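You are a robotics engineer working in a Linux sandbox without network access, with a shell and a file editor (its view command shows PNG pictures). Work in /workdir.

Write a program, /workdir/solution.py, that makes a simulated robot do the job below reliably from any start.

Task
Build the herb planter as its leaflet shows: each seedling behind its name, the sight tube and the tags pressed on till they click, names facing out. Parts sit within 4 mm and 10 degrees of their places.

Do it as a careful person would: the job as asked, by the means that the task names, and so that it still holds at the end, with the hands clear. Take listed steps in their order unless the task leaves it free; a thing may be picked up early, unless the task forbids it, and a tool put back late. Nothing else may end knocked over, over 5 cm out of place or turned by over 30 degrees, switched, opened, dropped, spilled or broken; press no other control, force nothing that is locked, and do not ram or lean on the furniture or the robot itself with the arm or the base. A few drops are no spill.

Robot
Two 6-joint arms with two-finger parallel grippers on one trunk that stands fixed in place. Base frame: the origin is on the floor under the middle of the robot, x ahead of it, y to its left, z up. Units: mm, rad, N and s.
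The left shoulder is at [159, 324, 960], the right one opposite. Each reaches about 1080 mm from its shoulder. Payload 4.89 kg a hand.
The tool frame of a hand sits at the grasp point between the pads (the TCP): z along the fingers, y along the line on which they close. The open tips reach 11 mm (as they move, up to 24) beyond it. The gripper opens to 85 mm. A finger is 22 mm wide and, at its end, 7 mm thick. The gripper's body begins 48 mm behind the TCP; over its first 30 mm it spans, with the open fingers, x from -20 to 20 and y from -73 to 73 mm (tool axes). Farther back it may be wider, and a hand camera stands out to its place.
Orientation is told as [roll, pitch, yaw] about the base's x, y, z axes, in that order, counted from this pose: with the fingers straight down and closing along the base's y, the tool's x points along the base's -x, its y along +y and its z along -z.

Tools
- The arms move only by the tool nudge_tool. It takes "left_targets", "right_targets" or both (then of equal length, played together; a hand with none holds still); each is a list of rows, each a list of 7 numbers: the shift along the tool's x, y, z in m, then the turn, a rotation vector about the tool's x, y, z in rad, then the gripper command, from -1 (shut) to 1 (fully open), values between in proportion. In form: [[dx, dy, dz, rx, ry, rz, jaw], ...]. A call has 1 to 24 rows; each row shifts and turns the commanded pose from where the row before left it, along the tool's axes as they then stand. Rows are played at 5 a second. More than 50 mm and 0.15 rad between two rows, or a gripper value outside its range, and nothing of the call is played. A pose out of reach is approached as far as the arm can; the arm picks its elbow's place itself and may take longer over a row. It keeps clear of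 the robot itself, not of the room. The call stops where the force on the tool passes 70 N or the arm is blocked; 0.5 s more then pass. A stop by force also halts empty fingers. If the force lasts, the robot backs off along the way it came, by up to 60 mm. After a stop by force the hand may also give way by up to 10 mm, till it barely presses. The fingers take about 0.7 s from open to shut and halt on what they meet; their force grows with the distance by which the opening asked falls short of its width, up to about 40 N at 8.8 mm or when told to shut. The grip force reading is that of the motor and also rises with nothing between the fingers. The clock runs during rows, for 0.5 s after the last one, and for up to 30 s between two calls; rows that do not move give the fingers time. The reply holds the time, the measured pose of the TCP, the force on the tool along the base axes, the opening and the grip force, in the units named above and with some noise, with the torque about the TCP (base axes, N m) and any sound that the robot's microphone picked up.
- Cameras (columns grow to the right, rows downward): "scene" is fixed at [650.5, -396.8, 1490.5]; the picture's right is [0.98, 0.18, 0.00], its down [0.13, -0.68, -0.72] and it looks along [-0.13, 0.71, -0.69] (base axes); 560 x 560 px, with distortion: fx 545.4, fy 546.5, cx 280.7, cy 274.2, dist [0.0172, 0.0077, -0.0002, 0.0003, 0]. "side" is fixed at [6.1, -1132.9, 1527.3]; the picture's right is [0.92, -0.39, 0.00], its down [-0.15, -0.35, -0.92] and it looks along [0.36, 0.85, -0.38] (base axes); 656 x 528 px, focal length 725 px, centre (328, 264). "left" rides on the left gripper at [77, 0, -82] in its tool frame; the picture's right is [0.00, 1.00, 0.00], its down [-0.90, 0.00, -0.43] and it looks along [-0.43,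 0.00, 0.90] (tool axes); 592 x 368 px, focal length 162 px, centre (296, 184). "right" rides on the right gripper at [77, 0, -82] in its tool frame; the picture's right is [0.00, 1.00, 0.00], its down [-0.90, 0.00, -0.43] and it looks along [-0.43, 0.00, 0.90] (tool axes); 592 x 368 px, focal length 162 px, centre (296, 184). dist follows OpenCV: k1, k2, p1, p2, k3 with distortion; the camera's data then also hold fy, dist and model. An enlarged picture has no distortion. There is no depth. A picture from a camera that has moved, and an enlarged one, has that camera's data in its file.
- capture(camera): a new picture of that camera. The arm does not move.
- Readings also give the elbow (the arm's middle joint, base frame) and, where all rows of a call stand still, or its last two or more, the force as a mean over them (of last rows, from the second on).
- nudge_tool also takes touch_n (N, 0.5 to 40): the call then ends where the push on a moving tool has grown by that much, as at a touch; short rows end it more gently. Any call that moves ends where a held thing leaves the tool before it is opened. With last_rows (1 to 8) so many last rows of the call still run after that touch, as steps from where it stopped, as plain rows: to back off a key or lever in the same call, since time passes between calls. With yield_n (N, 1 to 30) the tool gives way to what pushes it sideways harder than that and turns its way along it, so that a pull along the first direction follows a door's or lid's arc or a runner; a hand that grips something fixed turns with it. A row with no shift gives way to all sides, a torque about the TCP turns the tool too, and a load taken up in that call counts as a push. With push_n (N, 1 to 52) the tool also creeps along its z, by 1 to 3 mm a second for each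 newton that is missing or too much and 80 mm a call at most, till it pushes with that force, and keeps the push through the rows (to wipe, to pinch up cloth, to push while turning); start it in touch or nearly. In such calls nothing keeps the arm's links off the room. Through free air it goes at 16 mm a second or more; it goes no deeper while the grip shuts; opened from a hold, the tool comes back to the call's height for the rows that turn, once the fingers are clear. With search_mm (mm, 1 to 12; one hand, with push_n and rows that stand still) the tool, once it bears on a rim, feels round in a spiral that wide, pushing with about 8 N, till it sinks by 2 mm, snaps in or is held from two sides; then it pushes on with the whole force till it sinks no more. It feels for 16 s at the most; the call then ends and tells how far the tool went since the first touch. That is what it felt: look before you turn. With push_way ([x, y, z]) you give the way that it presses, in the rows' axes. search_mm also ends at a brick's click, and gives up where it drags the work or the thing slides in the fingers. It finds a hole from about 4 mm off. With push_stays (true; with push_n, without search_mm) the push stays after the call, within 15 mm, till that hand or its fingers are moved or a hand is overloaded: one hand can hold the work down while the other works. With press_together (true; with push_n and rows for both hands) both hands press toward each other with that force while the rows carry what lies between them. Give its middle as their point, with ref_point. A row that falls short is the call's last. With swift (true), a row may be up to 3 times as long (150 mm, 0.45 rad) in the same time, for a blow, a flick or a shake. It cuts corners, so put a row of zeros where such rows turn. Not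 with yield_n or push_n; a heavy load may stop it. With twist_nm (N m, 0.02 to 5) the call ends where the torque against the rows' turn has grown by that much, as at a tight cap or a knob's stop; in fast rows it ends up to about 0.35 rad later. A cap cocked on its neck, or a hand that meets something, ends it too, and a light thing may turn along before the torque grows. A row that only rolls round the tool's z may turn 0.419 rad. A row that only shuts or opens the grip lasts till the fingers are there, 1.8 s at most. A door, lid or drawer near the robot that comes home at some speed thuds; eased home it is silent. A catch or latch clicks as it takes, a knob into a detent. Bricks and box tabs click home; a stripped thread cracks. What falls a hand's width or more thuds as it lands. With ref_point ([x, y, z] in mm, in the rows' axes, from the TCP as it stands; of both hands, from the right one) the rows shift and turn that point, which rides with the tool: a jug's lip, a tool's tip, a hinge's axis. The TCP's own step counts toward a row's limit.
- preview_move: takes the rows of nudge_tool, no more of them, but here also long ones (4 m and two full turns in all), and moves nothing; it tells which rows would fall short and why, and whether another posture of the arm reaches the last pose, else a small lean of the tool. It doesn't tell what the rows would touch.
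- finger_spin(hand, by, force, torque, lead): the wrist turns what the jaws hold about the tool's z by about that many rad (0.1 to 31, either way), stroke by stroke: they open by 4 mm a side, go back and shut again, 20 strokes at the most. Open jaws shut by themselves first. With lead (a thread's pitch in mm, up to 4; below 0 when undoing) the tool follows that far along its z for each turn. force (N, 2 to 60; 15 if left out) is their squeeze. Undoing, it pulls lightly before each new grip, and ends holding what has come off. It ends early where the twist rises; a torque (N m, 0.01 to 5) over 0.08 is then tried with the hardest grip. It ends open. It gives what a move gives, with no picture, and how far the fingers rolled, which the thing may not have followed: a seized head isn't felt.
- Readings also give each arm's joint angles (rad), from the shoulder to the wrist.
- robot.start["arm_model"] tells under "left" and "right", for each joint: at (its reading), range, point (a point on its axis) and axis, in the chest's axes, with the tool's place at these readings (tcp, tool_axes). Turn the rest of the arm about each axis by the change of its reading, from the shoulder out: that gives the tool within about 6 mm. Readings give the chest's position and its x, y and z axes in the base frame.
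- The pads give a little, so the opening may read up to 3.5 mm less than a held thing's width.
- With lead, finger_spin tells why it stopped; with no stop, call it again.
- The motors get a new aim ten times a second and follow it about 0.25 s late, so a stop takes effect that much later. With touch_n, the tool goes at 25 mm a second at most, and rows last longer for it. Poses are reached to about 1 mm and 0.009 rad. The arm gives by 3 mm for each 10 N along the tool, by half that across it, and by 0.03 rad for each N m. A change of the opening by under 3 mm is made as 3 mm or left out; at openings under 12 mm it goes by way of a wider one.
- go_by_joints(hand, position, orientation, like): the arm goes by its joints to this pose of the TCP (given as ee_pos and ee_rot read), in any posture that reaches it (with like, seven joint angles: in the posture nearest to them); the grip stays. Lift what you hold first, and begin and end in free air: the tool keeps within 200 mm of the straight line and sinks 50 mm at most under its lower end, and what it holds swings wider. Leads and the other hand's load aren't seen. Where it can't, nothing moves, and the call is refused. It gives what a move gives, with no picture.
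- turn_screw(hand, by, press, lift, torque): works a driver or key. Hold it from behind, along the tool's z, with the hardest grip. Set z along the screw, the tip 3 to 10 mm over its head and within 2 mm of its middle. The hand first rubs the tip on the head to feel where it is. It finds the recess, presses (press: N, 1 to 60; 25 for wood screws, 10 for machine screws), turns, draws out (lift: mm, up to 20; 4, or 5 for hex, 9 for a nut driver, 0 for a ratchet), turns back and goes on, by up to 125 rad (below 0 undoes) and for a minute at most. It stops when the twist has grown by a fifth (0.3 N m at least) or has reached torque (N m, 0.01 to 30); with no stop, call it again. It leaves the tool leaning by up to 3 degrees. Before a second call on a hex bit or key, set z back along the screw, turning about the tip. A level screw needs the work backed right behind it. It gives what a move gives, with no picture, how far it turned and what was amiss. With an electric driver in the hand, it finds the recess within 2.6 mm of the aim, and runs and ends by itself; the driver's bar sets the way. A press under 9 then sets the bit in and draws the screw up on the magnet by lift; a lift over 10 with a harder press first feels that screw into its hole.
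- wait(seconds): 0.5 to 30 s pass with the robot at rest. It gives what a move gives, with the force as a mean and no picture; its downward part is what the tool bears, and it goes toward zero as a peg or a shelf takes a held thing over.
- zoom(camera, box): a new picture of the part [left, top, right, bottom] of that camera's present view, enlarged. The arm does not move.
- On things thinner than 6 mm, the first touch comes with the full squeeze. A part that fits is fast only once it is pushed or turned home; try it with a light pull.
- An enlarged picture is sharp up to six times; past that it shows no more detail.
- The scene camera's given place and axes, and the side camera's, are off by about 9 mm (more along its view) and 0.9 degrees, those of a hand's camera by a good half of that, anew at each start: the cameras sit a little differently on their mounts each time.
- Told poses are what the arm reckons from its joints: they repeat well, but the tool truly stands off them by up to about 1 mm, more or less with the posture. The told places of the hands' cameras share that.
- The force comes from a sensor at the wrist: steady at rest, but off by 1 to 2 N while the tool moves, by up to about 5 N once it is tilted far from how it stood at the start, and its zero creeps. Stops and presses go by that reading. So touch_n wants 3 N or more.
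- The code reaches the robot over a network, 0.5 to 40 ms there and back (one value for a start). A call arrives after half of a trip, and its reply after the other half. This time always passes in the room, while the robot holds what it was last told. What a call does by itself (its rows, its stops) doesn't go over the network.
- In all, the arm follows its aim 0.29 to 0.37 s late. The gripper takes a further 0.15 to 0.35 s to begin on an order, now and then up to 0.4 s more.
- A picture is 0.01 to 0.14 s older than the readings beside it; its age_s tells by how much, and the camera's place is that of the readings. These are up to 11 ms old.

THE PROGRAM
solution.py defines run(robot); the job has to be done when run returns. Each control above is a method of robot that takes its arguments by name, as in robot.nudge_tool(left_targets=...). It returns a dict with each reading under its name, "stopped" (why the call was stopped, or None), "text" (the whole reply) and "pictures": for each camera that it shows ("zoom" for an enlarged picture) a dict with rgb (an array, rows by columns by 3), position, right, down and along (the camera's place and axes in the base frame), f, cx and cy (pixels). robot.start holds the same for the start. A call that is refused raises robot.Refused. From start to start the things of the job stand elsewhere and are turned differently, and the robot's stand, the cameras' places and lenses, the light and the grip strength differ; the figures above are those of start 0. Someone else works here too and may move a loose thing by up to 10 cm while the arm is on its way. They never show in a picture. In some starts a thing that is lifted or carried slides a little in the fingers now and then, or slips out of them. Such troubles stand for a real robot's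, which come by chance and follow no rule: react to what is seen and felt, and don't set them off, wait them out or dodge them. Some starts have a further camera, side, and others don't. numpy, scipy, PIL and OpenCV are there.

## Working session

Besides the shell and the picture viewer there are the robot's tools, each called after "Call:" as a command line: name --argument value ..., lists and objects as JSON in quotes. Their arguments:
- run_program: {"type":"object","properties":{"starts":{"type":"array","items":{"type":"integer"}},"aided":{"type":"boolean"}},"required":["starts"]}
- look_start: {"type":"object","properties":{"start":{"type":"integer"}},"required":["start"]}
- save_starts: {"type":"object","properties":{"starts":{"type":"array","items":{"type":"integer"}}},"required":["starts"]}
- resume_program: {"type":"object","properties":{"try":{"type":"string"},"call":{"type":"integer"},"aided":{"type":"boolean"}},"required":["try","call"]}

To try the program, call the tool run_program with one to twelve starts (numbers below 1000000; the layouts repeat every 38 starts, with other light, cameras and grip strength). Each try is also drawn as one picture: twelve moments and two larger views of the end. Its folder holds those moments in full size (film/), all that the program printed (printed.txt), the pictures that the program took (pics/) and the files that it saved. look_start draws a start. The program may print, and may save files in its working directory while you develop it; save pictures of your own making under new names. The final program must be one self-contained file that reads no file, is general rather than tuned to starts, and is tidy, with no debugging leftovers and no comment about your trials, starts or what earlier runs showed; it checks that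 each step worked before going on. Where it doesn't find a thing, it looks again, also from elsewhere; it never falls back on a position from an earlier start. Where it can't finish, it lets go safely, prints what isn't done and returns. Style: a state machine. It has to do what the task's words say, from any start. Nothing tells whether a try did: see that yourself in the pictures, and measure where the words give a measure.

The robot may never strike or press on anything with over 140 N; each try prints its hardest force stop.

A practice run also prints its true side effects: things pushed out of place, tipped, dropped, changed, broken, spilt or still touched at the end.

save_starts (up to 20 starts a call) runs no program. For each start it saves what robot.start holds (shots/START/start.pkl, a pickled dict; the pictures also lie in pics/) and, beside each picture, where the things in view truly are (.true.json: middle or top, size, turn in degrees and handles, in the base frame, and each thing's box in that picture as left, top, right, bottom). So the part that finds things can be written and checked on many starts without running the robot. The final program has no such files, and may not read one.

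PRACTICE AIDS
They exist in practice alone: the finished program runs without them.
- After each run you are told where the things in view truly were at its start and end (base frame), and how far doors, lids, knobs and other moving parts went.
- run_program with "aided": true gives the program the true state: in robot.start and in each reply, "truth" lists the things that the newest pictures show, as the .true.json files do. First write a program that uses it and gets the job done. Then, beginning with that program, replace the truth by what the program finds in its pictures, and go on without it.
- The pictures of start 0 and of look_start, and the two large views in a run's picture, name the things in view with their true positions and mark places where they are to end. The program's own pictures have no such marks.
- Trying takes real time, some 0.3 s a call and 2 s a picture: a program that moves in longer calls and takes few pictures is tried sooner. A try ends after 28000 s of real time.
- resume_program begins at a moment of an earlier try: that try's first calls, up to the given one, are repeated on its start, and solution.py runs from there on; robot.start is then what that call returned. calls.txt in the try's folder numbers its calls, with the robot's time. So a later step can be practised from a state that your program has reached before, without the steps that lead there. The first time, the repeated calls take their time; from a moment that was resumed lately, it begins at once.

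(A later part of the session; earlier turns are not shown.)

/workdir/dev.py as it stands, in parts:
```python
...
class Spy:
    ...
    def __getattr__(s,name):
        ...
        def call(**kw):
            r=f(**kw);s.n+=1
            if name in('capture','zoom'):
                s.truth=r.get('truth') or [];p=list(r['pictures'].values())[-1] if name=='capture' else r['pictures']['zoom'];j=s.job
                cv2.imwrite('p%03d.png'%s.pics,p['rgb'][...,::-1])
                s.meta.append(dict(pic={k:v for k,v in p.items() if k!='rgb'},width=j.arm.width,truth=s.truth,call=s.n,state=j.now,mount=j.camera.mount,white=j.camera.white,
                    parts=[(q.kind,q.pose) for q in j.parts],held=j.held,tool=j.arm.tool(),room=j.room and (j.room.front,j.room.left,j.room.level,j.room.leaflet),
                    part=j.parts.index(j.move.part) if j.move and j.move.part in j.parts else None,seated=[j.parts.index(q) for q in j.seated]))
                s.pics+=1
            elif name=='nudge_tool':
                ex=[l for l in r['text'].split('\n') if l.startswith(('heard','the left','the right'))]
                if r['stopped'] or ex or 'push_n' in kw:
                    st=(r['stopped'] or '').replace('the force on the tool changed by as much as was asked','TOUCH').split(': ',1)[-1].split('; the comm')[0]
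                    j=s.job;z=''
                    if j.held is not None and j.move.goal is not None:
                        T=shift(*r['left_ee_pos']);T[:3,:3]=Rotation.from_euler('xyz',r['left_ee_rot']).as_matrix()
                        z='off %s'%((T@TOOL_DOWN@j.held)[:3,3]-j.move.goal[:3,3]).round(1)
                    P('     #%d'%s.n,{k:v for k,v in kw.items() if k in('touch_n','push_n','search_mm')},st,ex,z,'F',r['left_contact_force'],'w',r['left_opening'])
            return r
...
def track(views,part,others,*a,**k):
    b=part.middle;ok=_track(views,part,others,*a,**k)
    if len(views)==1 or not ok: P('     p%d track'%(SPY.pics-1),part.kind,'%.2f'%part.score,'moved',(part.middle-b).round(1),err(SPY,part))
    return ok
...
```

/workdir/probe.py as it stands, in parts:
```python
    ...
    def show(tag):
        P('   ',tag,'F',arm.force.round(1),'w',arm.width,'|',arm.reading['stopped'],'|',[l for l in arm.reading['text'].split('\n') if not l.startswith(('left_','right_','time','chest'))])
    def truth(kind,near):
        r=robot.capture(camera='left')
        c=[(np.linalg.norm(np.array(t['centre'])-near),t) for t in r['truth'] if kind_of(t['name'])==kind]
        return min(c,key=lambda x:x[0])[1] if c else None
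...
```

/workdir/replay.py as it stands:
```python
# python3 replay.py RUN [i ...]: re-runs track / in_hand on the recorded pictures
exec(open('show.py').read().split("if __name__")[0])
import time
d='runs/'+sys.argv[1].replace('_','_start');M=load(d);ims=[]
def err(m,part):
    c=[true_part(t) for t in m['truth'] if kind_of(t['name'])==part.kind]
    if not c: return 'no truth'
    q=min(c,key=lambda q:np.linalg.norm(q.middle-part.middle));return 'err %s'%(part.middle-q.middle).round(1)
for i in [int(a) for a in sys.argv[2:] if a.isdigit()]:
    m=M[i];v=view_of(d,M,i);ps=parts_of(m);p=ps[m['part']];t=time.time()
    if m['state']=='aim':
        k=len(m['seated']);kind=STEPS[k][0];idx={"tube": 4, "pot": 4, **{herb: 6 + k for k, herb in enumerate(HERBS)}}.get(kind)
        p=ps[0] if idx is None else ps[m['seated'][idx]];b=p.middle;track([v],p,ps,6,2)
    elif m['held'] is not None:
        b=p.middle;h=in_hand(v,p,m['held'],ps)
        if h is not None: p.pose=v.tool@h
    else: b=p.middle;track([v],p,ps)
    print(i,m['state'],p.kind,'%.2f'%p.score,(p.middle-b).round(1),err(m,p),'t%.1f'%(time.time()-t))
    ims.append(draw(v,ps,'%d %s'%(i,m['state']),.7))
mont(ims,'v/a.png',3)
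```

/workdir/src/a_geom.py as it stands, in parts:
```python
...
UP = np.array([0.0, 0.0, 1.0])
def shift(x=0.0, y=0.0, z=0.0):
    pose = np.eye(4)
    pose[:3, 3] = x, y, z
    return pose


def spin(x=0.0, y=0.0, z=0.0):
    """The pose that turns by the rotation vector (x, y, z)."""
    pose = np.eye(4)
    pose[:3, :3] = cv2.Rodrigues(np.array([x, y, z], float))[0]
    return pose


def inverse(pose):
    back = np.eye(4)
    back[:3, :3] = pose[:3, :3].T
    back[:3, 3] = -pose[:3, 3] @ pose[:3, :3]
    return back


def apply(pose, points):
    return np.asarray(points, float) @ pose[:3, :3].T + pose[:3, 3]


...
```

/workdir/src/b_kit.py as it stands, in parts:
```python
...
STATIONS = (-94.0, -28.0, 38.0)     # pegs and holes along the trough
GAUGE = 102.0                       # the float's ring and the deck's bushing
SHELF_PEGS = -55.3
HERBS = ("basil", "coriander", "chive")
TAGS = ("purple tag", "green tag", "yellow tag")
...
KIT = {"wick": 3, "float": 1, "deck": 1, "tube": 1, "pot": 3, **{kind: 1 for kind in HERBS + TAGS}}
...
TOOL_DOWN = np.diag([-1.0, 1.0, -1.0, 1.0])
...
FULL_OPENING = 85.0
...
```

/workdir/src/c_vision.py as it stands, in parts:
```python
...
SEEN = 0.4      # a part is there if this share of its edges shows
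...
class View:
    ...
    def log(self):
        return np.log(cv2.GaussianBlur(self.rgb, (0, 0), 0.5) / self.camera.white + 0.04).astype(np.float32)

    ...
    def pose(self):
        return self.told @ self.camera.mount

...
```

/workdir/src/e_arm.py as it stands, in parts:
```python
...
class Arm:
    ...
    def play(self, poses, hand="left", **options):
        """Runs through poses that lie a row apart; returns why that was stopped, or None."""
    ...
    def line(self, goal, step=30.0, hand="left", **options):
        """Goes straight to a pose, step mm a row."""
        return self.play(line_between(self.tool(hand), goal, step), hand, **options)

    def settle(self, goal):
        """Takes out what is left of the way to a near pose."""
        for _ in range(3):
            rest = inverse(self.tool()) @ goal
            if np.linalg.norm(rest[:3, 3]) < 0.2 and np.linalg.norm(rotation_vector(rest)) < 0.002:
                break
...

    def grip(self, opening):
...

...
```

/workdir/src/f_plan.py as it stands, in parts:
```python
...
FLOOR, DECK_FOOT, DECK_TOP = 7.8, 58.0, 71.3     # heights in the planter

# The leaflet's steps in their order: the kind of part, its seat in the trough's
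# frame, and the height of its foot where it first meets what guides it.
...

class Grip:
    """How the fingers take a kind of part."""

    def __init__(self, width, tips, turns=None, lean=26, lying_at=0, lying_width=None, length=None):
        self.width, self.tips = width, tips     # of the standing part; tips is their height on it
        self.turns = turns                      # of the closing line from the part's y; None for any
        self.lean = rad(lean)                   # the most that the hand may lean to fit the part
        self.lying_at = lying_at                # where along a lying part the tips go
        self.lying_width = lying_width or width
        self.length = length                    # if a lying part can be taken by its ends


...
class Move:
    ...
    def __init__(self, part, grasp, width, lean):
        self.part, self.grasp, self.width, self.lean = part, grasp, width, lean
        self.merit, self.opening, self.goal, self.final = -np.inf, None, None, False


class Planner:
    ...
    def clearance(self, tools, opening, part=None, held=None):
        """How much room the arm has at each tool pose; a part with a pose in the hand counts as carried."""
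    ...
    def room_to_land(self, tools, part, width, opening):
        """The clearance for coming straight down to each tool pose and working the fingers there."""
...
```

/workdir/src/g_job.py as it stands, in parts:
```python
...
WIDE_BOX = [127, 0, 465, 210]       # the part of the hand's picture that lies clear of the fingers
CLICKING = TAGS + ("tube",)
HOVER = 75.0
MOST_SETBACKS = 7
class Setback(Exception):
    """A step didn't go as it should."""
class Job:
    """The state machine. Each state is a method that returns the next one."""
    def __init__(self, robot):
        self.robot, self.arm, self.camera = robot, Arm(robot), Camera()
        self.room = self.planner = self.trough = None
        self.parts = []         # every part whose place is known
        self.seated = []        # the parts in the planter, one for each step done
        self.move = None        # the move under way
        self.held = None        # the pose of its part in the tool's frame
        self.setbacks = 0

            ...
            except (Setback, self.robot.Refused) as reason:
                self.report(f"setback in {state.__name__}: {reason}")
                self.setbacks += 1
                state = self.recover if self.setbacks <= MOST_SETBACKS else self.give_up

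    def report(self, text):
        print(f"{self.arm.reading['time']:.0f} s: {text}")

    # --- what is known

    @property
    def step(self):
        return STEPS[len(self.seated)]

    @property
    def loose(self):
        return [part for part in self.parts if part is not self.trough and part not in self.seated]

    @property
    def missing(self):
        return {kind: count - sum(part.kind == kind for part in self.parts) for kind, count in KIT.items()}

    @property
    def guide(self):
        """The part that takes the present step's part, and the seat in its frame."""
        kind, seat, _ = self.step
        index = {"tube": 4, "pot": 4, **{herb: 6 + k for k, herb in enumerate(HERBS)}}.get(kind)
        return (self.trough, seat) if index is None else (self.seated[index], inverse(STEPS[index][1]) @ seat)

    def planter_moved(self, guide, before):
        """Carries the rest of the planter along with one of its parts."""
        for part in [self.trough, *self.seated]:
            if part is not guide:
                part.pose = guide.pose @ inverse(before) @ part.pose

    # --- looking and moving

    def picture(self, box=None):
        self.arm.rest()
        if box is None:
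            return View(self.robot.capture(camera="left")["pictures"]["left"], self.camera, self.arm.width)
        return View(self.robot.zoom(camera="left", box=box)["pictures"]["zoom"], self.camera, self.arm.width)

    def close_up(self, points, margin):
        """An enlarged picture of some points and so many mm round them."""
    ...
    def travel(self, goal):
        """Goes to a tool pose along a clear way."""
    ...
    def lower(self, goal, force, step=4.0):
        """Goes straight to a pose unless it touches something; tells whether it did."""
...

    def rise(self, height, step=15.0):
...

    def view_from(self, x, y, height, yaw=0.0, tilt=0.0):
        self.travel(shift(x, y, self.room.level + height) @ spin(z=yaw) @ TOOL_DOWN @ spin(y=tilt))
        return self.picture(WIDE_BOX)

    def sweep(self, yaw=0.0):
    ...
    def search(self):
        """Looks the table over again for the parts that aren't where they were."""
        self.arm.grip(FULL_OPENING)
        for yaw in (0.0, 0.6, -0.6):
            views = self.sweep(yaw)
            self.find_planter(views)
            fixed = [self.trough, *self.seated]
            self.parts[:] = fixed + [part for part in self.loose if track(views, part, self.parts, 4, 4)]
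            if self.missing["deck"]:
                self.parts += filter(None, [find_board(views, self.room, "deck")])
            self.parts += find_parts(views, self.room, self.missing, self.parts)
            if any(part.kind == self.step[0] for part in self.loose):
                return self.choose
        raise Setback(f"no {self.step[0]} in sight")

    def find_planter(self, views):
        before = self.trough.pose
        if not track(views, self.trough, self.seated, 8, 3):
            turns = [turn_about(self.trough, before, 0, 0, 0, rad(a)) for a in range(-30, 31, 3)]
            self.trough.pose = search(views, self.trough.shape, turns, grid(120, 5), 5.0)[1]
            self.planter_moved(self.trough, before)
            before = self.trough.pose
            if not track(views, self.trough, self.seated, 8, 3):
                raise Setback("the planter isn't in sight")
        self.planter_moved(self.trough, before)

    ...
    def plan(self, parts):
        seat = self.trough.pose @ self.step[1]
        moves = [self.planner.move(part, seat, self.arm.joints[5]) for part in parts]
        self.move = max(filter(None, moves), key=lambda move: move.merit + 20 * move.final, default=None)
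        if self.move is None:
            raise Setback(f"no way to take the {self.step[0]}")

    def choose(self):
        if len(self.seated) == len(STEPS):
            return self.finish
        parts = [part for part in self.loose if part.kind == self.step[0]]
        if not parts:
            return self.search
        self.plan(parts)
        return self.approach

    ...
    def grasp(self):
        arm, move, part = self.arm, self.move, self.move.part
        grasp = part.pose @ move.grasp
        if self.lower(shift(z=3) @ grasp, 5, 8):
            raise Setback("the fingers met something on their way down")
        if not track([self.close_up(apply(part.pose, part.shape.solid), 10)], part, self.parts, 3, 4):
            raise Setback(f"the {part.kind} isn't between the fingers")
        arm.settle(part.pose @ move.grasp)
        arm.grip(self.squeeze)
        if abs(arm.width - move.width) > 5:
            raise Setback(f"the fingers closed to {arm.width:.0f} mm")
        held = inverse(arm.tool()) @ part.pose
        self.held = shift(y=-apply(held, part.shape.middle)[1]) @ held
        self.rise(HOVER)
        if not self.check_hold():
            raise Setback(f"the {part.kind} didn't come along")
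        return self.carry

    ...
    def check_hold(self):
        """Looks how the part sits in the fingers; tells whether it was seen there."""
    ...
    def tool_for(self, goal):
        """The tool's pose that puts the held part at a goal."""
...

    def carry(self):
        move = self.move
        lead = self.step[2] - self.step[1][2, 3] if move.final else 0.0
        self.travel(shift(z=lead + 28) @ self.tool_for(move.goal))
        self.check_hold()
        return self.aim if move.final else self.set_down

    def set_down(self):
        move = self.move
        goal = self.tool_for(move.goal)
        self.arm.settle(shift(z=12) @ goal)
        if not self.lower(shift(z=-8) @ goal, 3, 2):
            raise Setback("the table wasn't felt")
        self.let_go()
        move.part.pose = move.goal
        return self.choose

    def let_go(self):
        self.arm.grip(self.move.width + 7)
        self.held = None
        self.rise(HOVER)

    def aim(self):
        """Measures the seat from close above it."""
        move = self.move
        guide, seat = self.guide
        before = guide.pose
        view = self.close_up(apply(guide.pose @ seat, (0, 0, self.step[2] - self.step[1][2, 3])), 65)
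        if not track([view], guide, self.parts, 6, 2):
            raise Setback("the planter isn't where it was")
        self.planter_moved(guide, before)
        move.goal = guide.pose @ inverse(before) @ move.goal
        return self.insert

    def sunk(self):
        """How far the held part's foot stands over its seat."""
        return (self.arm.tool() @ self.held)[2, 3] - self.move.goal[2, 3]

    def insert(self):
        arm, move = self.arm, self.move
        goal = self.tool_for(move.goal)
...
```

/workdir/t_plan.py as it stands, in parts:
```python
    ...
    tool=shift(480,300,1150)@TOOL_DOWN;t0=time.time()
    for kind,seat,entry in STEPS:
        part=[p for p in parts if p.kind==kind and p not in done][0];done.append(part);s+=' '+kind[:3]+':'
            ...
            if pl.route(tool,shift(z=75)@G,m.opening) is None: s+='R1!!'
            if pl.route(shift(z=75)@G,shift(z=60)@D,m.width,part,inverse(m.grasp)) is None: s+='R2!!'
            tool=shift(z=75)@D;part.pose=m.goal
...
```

View /workdir/v/a.png

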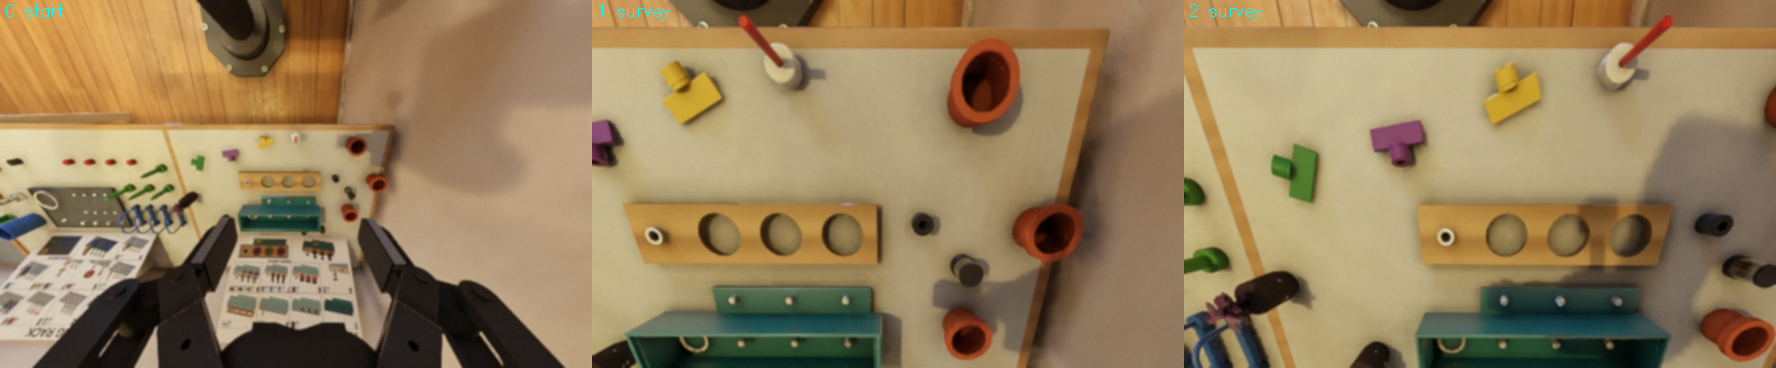

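```bash
cd /workdir && python3 - <<'EOF'
s=open('/workdir/src/g_job.py').read()
a=s.index('    # --- what is known');b=s.index('    # --- looking and moving')
s=s[:a]+'''    # --- what is known

    @property
    def todo(self):
        return [step for step in STEPS if step not in self.seated]

    @property
    def step(self):
        return self.todo[0]

    @property
    def planter(self):
        return [self.trough, *self.seated.values()]

    @property
    def loose(self):
        return [part for part in self.parts if part not in self.planter]

    @property
    def missing(self):
        return {kind: count - sum(part.kind == kind for part in self.parts) for kind, count in KIT.items()}

    def planter_moved(self, measured, before):
        """Carries the rest of the planter along with one of its parts."""
        for part in self.planter:
            if part is not measured:
                part.pose = measured.pose @ inverse(before) @ part.pose

'''+s[b:]
s=s.replace("self.seated = []        # the parts in the planter, one for each step done","self.seated = {}        # the part in the planter for each step done")
s=s.replace('''        self.travel(shift(x, y, self.room.level + height) @ spin(z=yaw) @ TOOL_DOWN @ spin(y=tilt))
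        return self.picture(WIDE_BOX)
''','''        """A picture from a place over the table, or from as near it as the arm can safely get."""
        spots = np.linspace((x, y), (self.room.front + 200, self.room.left - 380), 20)
        poses = np.array([shift(*spot, self.room.level + height) @ spin(z=yaw) @ TOOL_DOWN @ spin(y=tilt) for spot in spots])
        self.travel(poses[np.argmax(self.planner.clearance(poses, self.arm.opening) > 12)])
        return self.picture(WIDE_BOX)
''')
s=s.replace('''            fixed = [self.trough, *self.seated]
            self.parts[:] = fixed + [''','''            self.parts[:] = self.planter + [''')
s=s.replace('self.step[0]','self.step.kind').replace('self.step[1]','self.step.seat').replace('track(views, self.trough, self.seated, 8, 3)','track(views, self.trough, self.planter, 8, 3)')
s=s.replace('if len(self.seated) == len(STEPS):\n            return self.finish','if not self.todo:\n            return self.inspect')
s=s.replace('''        arm.settle(part.pose @ move.grasp)
        arm.grip(self.squeeze)''','''        move.origin = part.pose
        arm.settle(part.pose @ move.grasp)
        arm.grip(self.squeeze)''')
a=s.index('    def carry(self):')
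s=s[:a]+'''    def carry(self):
        """Brings the part over its goal; the deck stays to one side, where it doesn't hide the trough."""
        move = self.move
        hover = shift(z=28 + self.step.lead * move.final) @ self.tool_for(move.goal)
        if move.final and move.part.kind == "deck":
            across = self.trough.pose[:3, 1]
            hover = shift(*-75 * np.sign(across[0]) * across) @ hover
        self.travel(hover)
        if not self.check_hold():
            raise Setback(f"the {move.part.kind} isn't seen in the fingers")
        return self.aim if move.final else self.set_down

    def set_down(self):
        move = self.move
        goal = self.tool_for(move.goal)
        if not self.lower(shift(z=-10) @ goal, 3, 3):
            raise Setback("the table wasn't felt")
        self.let_go()
        move.part.pose = move.goal
        return self.choose

    def let_go(self):
        """Opens the fingers as far as there is room, and lifts them off."""
        move, tool = self.move, self.arm.tool()[None]
        openings = [min(move.width + spare, FULL_OPENING) for spare in (24, 14, 9)]
        roomy = [opening for opening in openings if self.planner.room_to_land(tool, move.part, opening, opening)[0] > 1.5]
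        self.arm.grip(roomy[0] if roomy else move.width + 6)
        self.held = None
        self.rise(HOVER)

    def aim(self):
        """Measures the part that takes this one, from close above it."""
        move, step = self.move, self.step
        guide = self.seated.get(step.guide, self.trough)
        before = guide.pose
        entry = apply(self.trough.pose @ step.seat, (0, 0, step.lead))
        view = self.close_up(*((apply(before, guide.shape.solid), 8) if step.kind == "deck" else (entry, 60)))
        if not track([view], guide, self.parts, 6, 2):
            raise Setback("the planter isn't where it was")
        self.planter_moved(guide, before)
        move.goal = guide.pose @ inverse(before) @ move.goal
        return self.insert

    @property
    def proud(self):
        """How far the held part's foot stands over its seat."""
        return (self.arm.tool() @ self.held)[2, 3] - self.move.goal[2, 3]

    def press(self, force, **options):
        """Presses straight down; tells whether a click was heard."""
        tool = self.arm.tool()
        self.arm.play([tool] * 4, push_n=force, push_way=(-UP @ tool[:3, :3]).tolist(), **options)
        return self.arm.clicked

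    def insert(self):
        arm, step = self.arm, self.step
        goal = self.tool_for(self.move.goal)
        arm.line(shift(z=step.lead + 5) @ goal, 10)
        arm.settle(shift(z=step.lead + 5) @ goal)
        self.lower(shift(z=-5) @ goal, 4, 2.5)
        clicked = arm.clicked
        if self.proud > step.catch:
            clicked = self.press(30 if step.clicks else 10, search_mm=3)
        if step.clicks and not clicked and self.proud < step.catch:
            clicked = self.press(34)
        if self.proud > 3 or (step.clicks and not clicked):
            self.rise(step.lead + 28 - self.proud, 8)
            raise Setback(f"the {step.kind} didn't go home")
        return self.release

    def release(self):
        move, part = self.move, self.move.part
        self.let_go()
        part.pose = move.goal
        view = self.close_up(apply(part.pose, part.shape.solid), 25)
        if not track([view], part, self.parts, 3, 3, 3) or np.abs(part.pose - move.goal)[:3, 3].max() > 3.5:
            self.parts.remove(part)
            raise Setback(f"the {part.kind} isn't seen in its place")
        part.pose = move.goal
        self.seated[self.step] = part
        self.report(f"the {part.kind} is in place")
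        self.setbacks = 0
        return self.choose

    # --- states: setbacks and the end

    def recover(self):
        if self.trough is None:
            return self.survey if self.room else self.find_table
        if self.held is not None:
            self.arm.grip(0)
            if self.arm.width > 3:
                self.arm.grip(self.squeeze)
                if self.setbacks % 3 == 0 or self.move.part.score < SEEN:
                    self.move.goal, self.move.final = self.move.origin, False
                    self.travel(shift(z=35) @ self.tool_for(self.move.goal))
                    return self.set_down
                return self.carry
            self.parts.remove(self.move.part)
            self.held = None
        self.arm.grip(self.move.opening if self.move else FULL_OPENING)
        self.rise(max(0, self.room.level + 160 - self.arm.tool()[2, 3]))
        return self.search

    def inspect(self):
        return self.finish

    def finish(self):
        self.rise(80)
        self.report("the planter is built")

    def give_up(self):
        self.report("not done: " + ", ".join(step.kind for step in self.todo))


def run(robot):
    Job(robot).run()
'''
s=s.replace('CLICKING = TAGS + ("tube",)\n','')
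open('/workdir/src/g_job.py','w').write(s)

s=open('/workdir/src/f_plan.py').read()
a=s.index("# The leaflet's steps");b=s.index('class Grip:')
s=s[:a]+'''
class Step:
    """One part to fit: its seat in the trough's frame, and the step whose part takes it, if the trough doesn't."""

    def __init__(self, kind, seat, entry, guide=None, catch=3.0):
        self.kind, self.seat, self.guide = kind, shift(*seat), guide
        self.lead = entry - seat[2]     # how far over the seat its foot must be to come in from the side
        self.catch = catch              # if it stops higher than this over the seat, it has missed the way in
        self.clicks = kind in TAGS + ("tube",)


def leaflet_steps():
    rod_top = FLOOR + 84.5
    wicks = [Step("wick", (x, 0, FLOOR), 25) for x in STATIONS]
    deck = Step("deck", (0, 0, DECK_FOOT), rod_top)
    pots = [Step("pot", (x, 0, DECK_TOP - 39.1), DECK_TOP, deck) for x in STATIONS]
    seedlings = [Step(herb, (x, 0, DECK_TOP - 35), DECK_TOP + 10.6, pot) for herb, x, pot in zip(HERBS, STATIONS, pots)]
    tags = [Step(tag, (x, SHELF_PEGS, 8), 20, catch=9) for tag, x in zip(TAGS, STATIONS)]
    return [*wicks, Step("float", (GAUGE, 0, FLOOR), 14), deck, Step("tube", (GAUGE, 0, DECK_TOP), rod_top, deck, 7),
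            *pots, *seedlings, *tags]


STEPS = leaflet_steps()


'''+s[b:]
s=s.replace("self.merit, self.opening, self.goal, self.final = -np.inf, None, None, False","self.merit, self.final = -np.inf, False\n        self.opening = self.origin = self.goal = None")
open('/workdir/src/f_plan.py','w').write(s)
s=open('/workdir/src/e_arm.py').read()
s=s.replace('''    @property
    def force(self):
        return np.array(self.reading["left_contact_force"], float)
''','''    @property
    def clicked(self):
        sounds = [line for line in self.reading["text"].splitlines() if line.startswith("heard")]
        return any("snap" in line or "click" in line for line in sounds)
''')
open('/workdir/src/e_arm.py','w').write(s)
s=open('/workdir/dev.py').read()
s=s.replace("seated=[j.parts.index(q) for q in j.seated]","seated={STEPS.index(k):j.parts.index(q) for k,q in j.seated.items()}")
open('/workdir/dev.py','w').write(s)
s=open('/workdir/t_plan.py').read()
s=s.replace("for kind,seat,entry in STEPS:","for kind,seat in [(st.kind,st.seat) for st in STEPS]:").replace('shift(z=60)@D','shift(z=80)@D')
open('/workdir/t_plan.py','w').write(s)
s=open('/workdir/replay.py').read()
s=s.replace("kind=STEPS[k][0]","kind=STEPS[k].kind")
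open('/workdir/replay.py','w').write(s)
EOF
python3 build.py g truth.py dev.py
```

```text
(no output)
```

Call:
run_program --starts '[7,31,2,3]' --aided true

```text
start 7: the program ran to its end; ended at 844 s after 640 calls; force stops 0; side effects: none; picture: runs/012_start7/film.png
truly, at the start (base frame, mm): planter trough middle [673.0, 305.0, 772.0], turned -88.0 degrees; planter deck middle [569.0, 295.0, 751.0], turned -90.0 degrees; felt wick middle [485.0, 356.0, 753.0], turned 10.0 degrees; herb pot middle [615.0, 516.0, 765.0], turned 107.0 degrees; basil seedling middle [644.0, 62.0, 791.0], turned 169.0 degrees; felt wick middle [763.0, 289.0, 753.0], turned 100.0 degrees; herb pot middle [459.0, 487.0, 765.0], turned 175.0 degrees; coriander seedling middle [708.0, 103.0, 791.0], turned -75.0 degrees; felt wick middle [467.0, 403.0, 753.0], turned -53.0 degrees; herb pot middle [451.0, 571.0, 765.0], turned 85.0 degrees; chive seedling middle [614.0, -23.0, 791.0], turned -81.0 degrees; water float middle [636.0, 585.0, 783.0], turned -22.0 degrees; purple name tag middle [489.0, 120.0, 748.0], turned 99.0 degrees; green name tag middle [549.0, 120.0, 757.0], turned -72.0 degrees; yellow name tag middle [472.0, 257.0, 748.0], turned -151.0 degrees; sight tube middle [526.0, 499.0, 763.0], turned -102.0 degrees
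truly, at the end (base frame, mm): planter trough middle [673.0, 303.0, 772.0], turned -88.0 degrees; planter deck middle [690.0, 303.0, 809.0], turned -88.0 degrees; felt wick middle [691.0, 266.0, 760.0], turned 14.0 degrees; herb pot middle [691.0, 264.0, 798.0], turned 33.0 degrees; basil seedling middle [644.0, 62.0, 791.0], turned 169.0 degrees; herb pot middle [687.0, 396.0, 798.0], turned 177.0 degrees; coriander seedling middle [708.0, 103.0, 791.0], turned -75.0 degrees; felt wick middle [689.0, 331.0, 760.0], turned -111.0 degrees; herb pot middle [688.0, 330.0, 798.0], turned 72.0 degrees; chive seedling middle [614.0, -23.0, 791.0], turned -81.0 degrees; water float middle [693.0, 201.0, 790.0], turned -111.0 degrees; purple name tag middle [489.0, 120.0, 748.0], turned 99.0 degrees; green name tag middle [549.0, 120.0, 757.0], turned -72.0 degrees; yellow name tag middle [472.0, 257.0, 748.0], turned -151.0 degrees; sight tube middle [692.0, 201.0, 835.0], turned 94.0 degrees; herb planter leaflet middle [891.0, 295.0, 873.0], turned -90.0 degrees
done 9 real 885 cpu 71

start 31: the program ran to its end; ended at 895 s after 686 calls; force stops 0; side effects: none; picture: runs/012_start31/film.png
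truly, at the start (base frame, mm): planter trough middle [731.0, 245.0, 772.0], turned -90.0 degrees; planter deck middle [619.0, 245.0, 751.0], turned -90.0 degrees; felt wick middle [607.0, 424.0, 753.0], turned 74.0 degrees; herb pot middle [612.0, 545.0, 765.0], turned 69.0 degrees; basil seedling middle [676.0, -54.0, 791.0], turned -119.0 degrees; felt wick middle [813.0, 396.0, 753.0], turned 92.0 degrees; herb pot middle [499.0, 464.0, 765.0], turned 147.0 degrees; coriander seedling middle [770.0, 43.0, 791.0], turned -98.0 degrees; felt wick middle [823.0, 328.0, 753.0], turned -12.0 degrees; herb pot middle [726.0, 478.0, 765.0], turned 59.0 degrees; chive seedling middle [840.0, 14.0, 791.0], turned -103.0 degrees; water float middle [478.0, 297.0, 783.0], turned -94.0 degrees; purple name tag middle [535.0, 100.0, 748.0], turned -81.0 degrees; green name tag middle [558.0, -7.0, 748.0], turned 159.0 degrees; yellow name tag middle [493.0, 205.0, 748.0], turned 115.0 degrees; sight tube middle [654.0, 473.0, 763.0], turned -88.0 degrees
truly, at the end (base frame, mm): planter trough middle [731.0, 245.0, 772.0], turned -90.0 degrees; planter deck middle [747.0, 245.0, 809.0], turned -90.0 degrees; felt wick middle [747.0, 207.0, 760.0], turned 62.0 degrees; herb pot middle [746.0, 206.0, 798.0], turned -171.0 degrees; basil seedling middle [676.0, -54.0, 791.0], turned -119.0 degrees; felt wick middle [747.0, 339.0, 760.0], turned 76.0 degrees; herb pot middle [746.0, 339.0, 798.0], turned 117.0 degrees; coriander seedling middle [770.0, 43.0, 791.0], turned -98.0 degrees; felt wick middle [747.0, 273.0, 760.0], turned -14.0 degrees; herb pot middle [746.0, 273.0, 798.0], turned -16.0 degrees; chive seedling middle [840.0, 14.0, 791.0], turned -103.0 degrees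; water float middle [746.0, 143.0, 790.0], turned -139.0 degrees; purple name tag middle [535.0, 100.0, 748.0], turned -81.0 degrees; green name tag middle [558.0, -7.0, 748.0], turned 159.0 degrees; yellow name tag middle [493.0, 205.0, 748.0], turned 115.0 degrees; sight tube middle [747.0, 143.0, 835.0], turned -148.0 degrees
done 9 real 918 cpu 72

start 2: the program ran to its end; ended at 646 s after 494 calls; force stops 0; side effects: none; picture: runs/012_start2/film.png
truly, at the start (base frame, mm): planter trough middle [665.0, 374.0, 772.0], turned -88.0 degrees; planter deck middle [517.0, 331.0, 751.0], turned -86.0 degrees; felt wick middle [412.0, 448.0, 753.0], turned -104.0 degrees; herb pot middle [572.0, 623.0, 765.0], turned -179.0 degrees; basil seedling middle [616.0, 151.0, 791.0], turned -103.0 degrees; felt wick middle [598.0, 562.0, 753.0], turned -25.0 degrees; herb pot middle [876.0, 626.0, 765.0], turned 86.0 degrees; coriander seedling middle [698.0, 193.0, 791.0], turned -70.0 degrees; felt wick middle [352.0, 185.0, 753.0], turned 152.0 degrees; herb pot middle [499.0, 512.0, 765.0], turned 10.0 degrees; chive seedling middle [771.0, 90.0, 791.0], turned 93.0 degrees; water float middle [397.0, 601.0, 783.0], turned 106.0 degrees; purple name tag middle [426.0, 214.0, 757.0], turned -78.0 degrees; green name tag middle [477.0, 101.0, 757.0], turned -65.0 degrees; yellow name tag middle [432.0, 279.0, 748.0], turned 20.0 degrees; sight tube middle [422.0, 522.0, 763.0], turned -102.0 degrees
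truly, at the end (base frame, mm): planter trough middle [665.0, 374.0, 772.0], turned -88.0 degrees; planter deck middle [517.0, 331.0, 751.0], turned -86.0 degrees; felt wick middle [679.0, 468.0, 760.0], turned -64.0 degrees; herb pot middle [572.0, 623.0, 765.0], turned -179.0 degrees; basil seedling middle [616.0, 151.0, 791.0], turned -103.0 degrees; felt wick middle [681.0, 403.0, 760.0], turned -82.0 degrees; herb pot middle [876.0, 626.0, 765.0], turned 86.0 degrees; coriander seedling middle [698.0, 193.0, 791.0], turned -70.0 degrees; felt wick middle [352.0, 185.0, 753.0], turned 152.0 degrees; herb pot middle [499.0, 512.0, 765.0], turned 10.0 degrees; chive seedling middle [771.0, 90.0, 791.0], turned 93.0 degrees; water float middle [397.0, 601.0, 783.0], turned 106.0 degrees; purple name tag middle [426.0, 214.0, 757.0], turned -78.0 degrees; green name tag middle [477.0, 101.0, 757.0], turned -65.0 degrees; yellow name tag middle [432.0, 279.0, 748.0], turned 20.0 degrees; sight tube middle [422.0, 522.0, 763.0], turned -102.0 degrees
done 2 real 638 cpu 92

start 3: the program ran to its end; ended at 549 s after 408 calls; force stops 0; side effects: none; picture: runs/012_start3/film.png
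truly, at the start (base frame, mm): planter trough middle [655.0, 296.0, 772.0], turned -89.0 degrees; planter deck middle [546.0, 272.0, 751.0], turned -88.0 degrees; felt wick middle [435.0, 108.0, 753.0], turned -140.0 degrees; herb pot middle [661.0, 578.0, 765.0], turned -92.0 degrees; basil seedling middle [607.0, -17.0, 791.0], turned -101.0 degrees; felt wick middle [548.0, 500.0, 753.0], turned 136.0 degrees; herb pot middle [614.0, 502.0, 765.0], turned -111.0 degrees; coriander seedling middle [623.0, 64.0, 791.0], turned 97.0 degrees; felt wick middle [401.0, 349.0, 753.0], turned 58.0 degrees; herb pot middle [446.0, 411.0, 765.0], turned 83.0 degrees; chive seedling middle [696.0, 0.0, 791.0], turned 14.0 degrees; water float middle [365.0, 403.0, 783.0], turned 1.0 degrees; purple name tag middle [452.0, 166.0, 757.0], turned -61.0 degrees; green name tag middle [481.0, 46.0, 748.0], turned 25.0 degrees; yellow name tag middle [437.0, 282.0, 748.0], turned -16.0 degrees; sight tube middle [468.0, 502.0, 753.0], turned -117.0 degrees
truly, at the end (base frame, mm): planter trough middle [655.0, 296.0, 772.0], turned -89.0 degrees; planter deck middle [546.0, 272.0, 751.0], turned -88.0 degrees; felt wick middle [435.0, 108.0, 753.0], turned -140.0 degrees; herb pot middle [661.0, 578.0, 765.0], turned -92.0 degrees; basil seedling middle [607.0, -17.0, 791.0], turned -101.0 degrees; felt wick middle [671.0, 325.0, 760.0], turned 92.0 degrees; herb pot middle [614.0, 502.0, 765.0], turned -111.0 degrees; coriander seedling middle [623.0, 64.0, 791.0], turned 97.0 degrees; felt wick middle [669.0, 390.0, 760.0], turned 93.0 degrees; herb pot middle [446.0, 411.0, 765.0], turned 83.0 degrees; chive seedling middle [696.0, 0.0, 791.0], turned 14.0 degrees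; water float middle [365.0, 403.0, 783.0], turned 1.0 degrees; purple name tag middle [452.0, 166.0, 757.0], turned -61.0 degrees; green name tag middle [481.0, 46.0, 748.0], turned 25.0 degrees; yellow name tag middle [437.0, 282.0, 748.0], turned -16.0 degrees; sight tube middle [468.0, 502.0, 753.0], turned -117.0 degrees
done 2 real 559 cpu 75
```

```bash
cd /workdir; for d in runs/012_*; do echo $d; grep -e '^\*\*' -e room $d/log.txt | grep -v 'in place' | cut -c1-150 | head -14; done
```

```text
runs/012_start2
** 86 s found 14 parts
  room 343.0 684.0 740.0 [743. 327.] mount [-0.6 -0.6 -7.8] [ 0.08 -0.52  0.69] missing ['wick', 'pot']
** 174 s setback in grasp: the wick isn't between the fingers
** 309 s setback in choose: no way to take the wick
** 353 s setback in choose: no way to take the wick
** 402 s setback in choose: no way to take the wick
** 451 s setback in choose: no way to take the wick
** 500 s setback in choose: no way to take the wick
** 549 s setback in choose: no way to take the wick
** 598 s setback in choose: no way to take the wick
** 646 s setback in choose: no way to take the wick
** 646 s not done: wick, float, deck, tube, pot, pot, pot, basil, coriander, chive, purple tag, green tag, yellow tag
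runs/012_start3
** 90 s found 16 parts
  room 343.0 634.0 739.9 [743. 253.] mount [ 0.8  4.  -2.2] [0.14 0.2  0.17] missing []
** 202 s setback in choose: no way to take the wick
** 248 s setback in choose: no way to take the wick
** 297 s setback in choose: no way to take the wick
** 347 s setback in choose: no way to take the wick
** 398 s setback in choose: no way to take the wick
** 448 s setback in choose: no way to take the wick
** 498 s setback in choose: no way to take the wick
** 549 s setback in choose: no way to take the wick
** 549 s not done: wick, float, deck, tube, pot, pot, pot, basil, coriander, chive, purple tag, green tag, yellow tag
runs/012_start31
** 88 s found 16 parts
  room 443.0 584.0 740.2 [855. 272.] mount [-1.1  0.   4. ] [ 0.73 -0.25 -0.37] missing []
** 326 s setback in approach: the tube isn't where it was
** 568 s setback in choose: no way to take the basil
** 613 s setback in choose: no way to take the basil
** 660 s setback in choose: no way to take the basil
** 707 s setback in choose: no way to take the basil
** 754 s setback in choose: no way to take the basil
** 801 s setback in choose: no way to take the basil
** 848 s setback in choose: no way to take the basil
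** 895 s setback in choose: no way to take the basil
** 895 s not done: basil, coriander, chive, purple tag, green tag, yellow tag
runs/012_start7
** 86 s found 16 parts
  room 395.0 634.0 740.0 [795. 286.] mount [1.  3.4 3.4] [-0.38 -0.39  0.07] missing []
** 517 s setback in choose: no way to take the basil
** 562 s setback in choose: no way to take the basil
** 609 s setback in choose: no way to take the basil
** 656 s setback in choose: no way to take the basil
** 703 s setback in choose: no way to take the basil
** 750 s setback in choose: no way to take the basil
** 797 s setback in choose: no way to take the basil
** 844 s setback in choose: no way to take the basil
** 844 s not done: basil, coriander, chive, purple tag, green tag, yellow tag
```

```bash
cd /workdir && ls && wc -l src/*.py
```

```text
base.py
build.py
dev.py
dims.pkl
dims.py
leaf.py
lg.sh
mont.py
pics
plotc.py
probe.py
probe2.py
rect.py
replay.py
runs
shots
show.py
solution.py
src
start0
stats.pkl
stats.py
t_ik.py
t_plan.py
t_survey.py
t_why.py
truth.py
v
   96 src/a_geom.py
  139 src/b_kit.py
  366 src/c_vision.py
  230 src/d_survey.py
  132 src/e_arm.py
  253 src/f_plan.py
  379 src/g_job.py
 1595 total
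```

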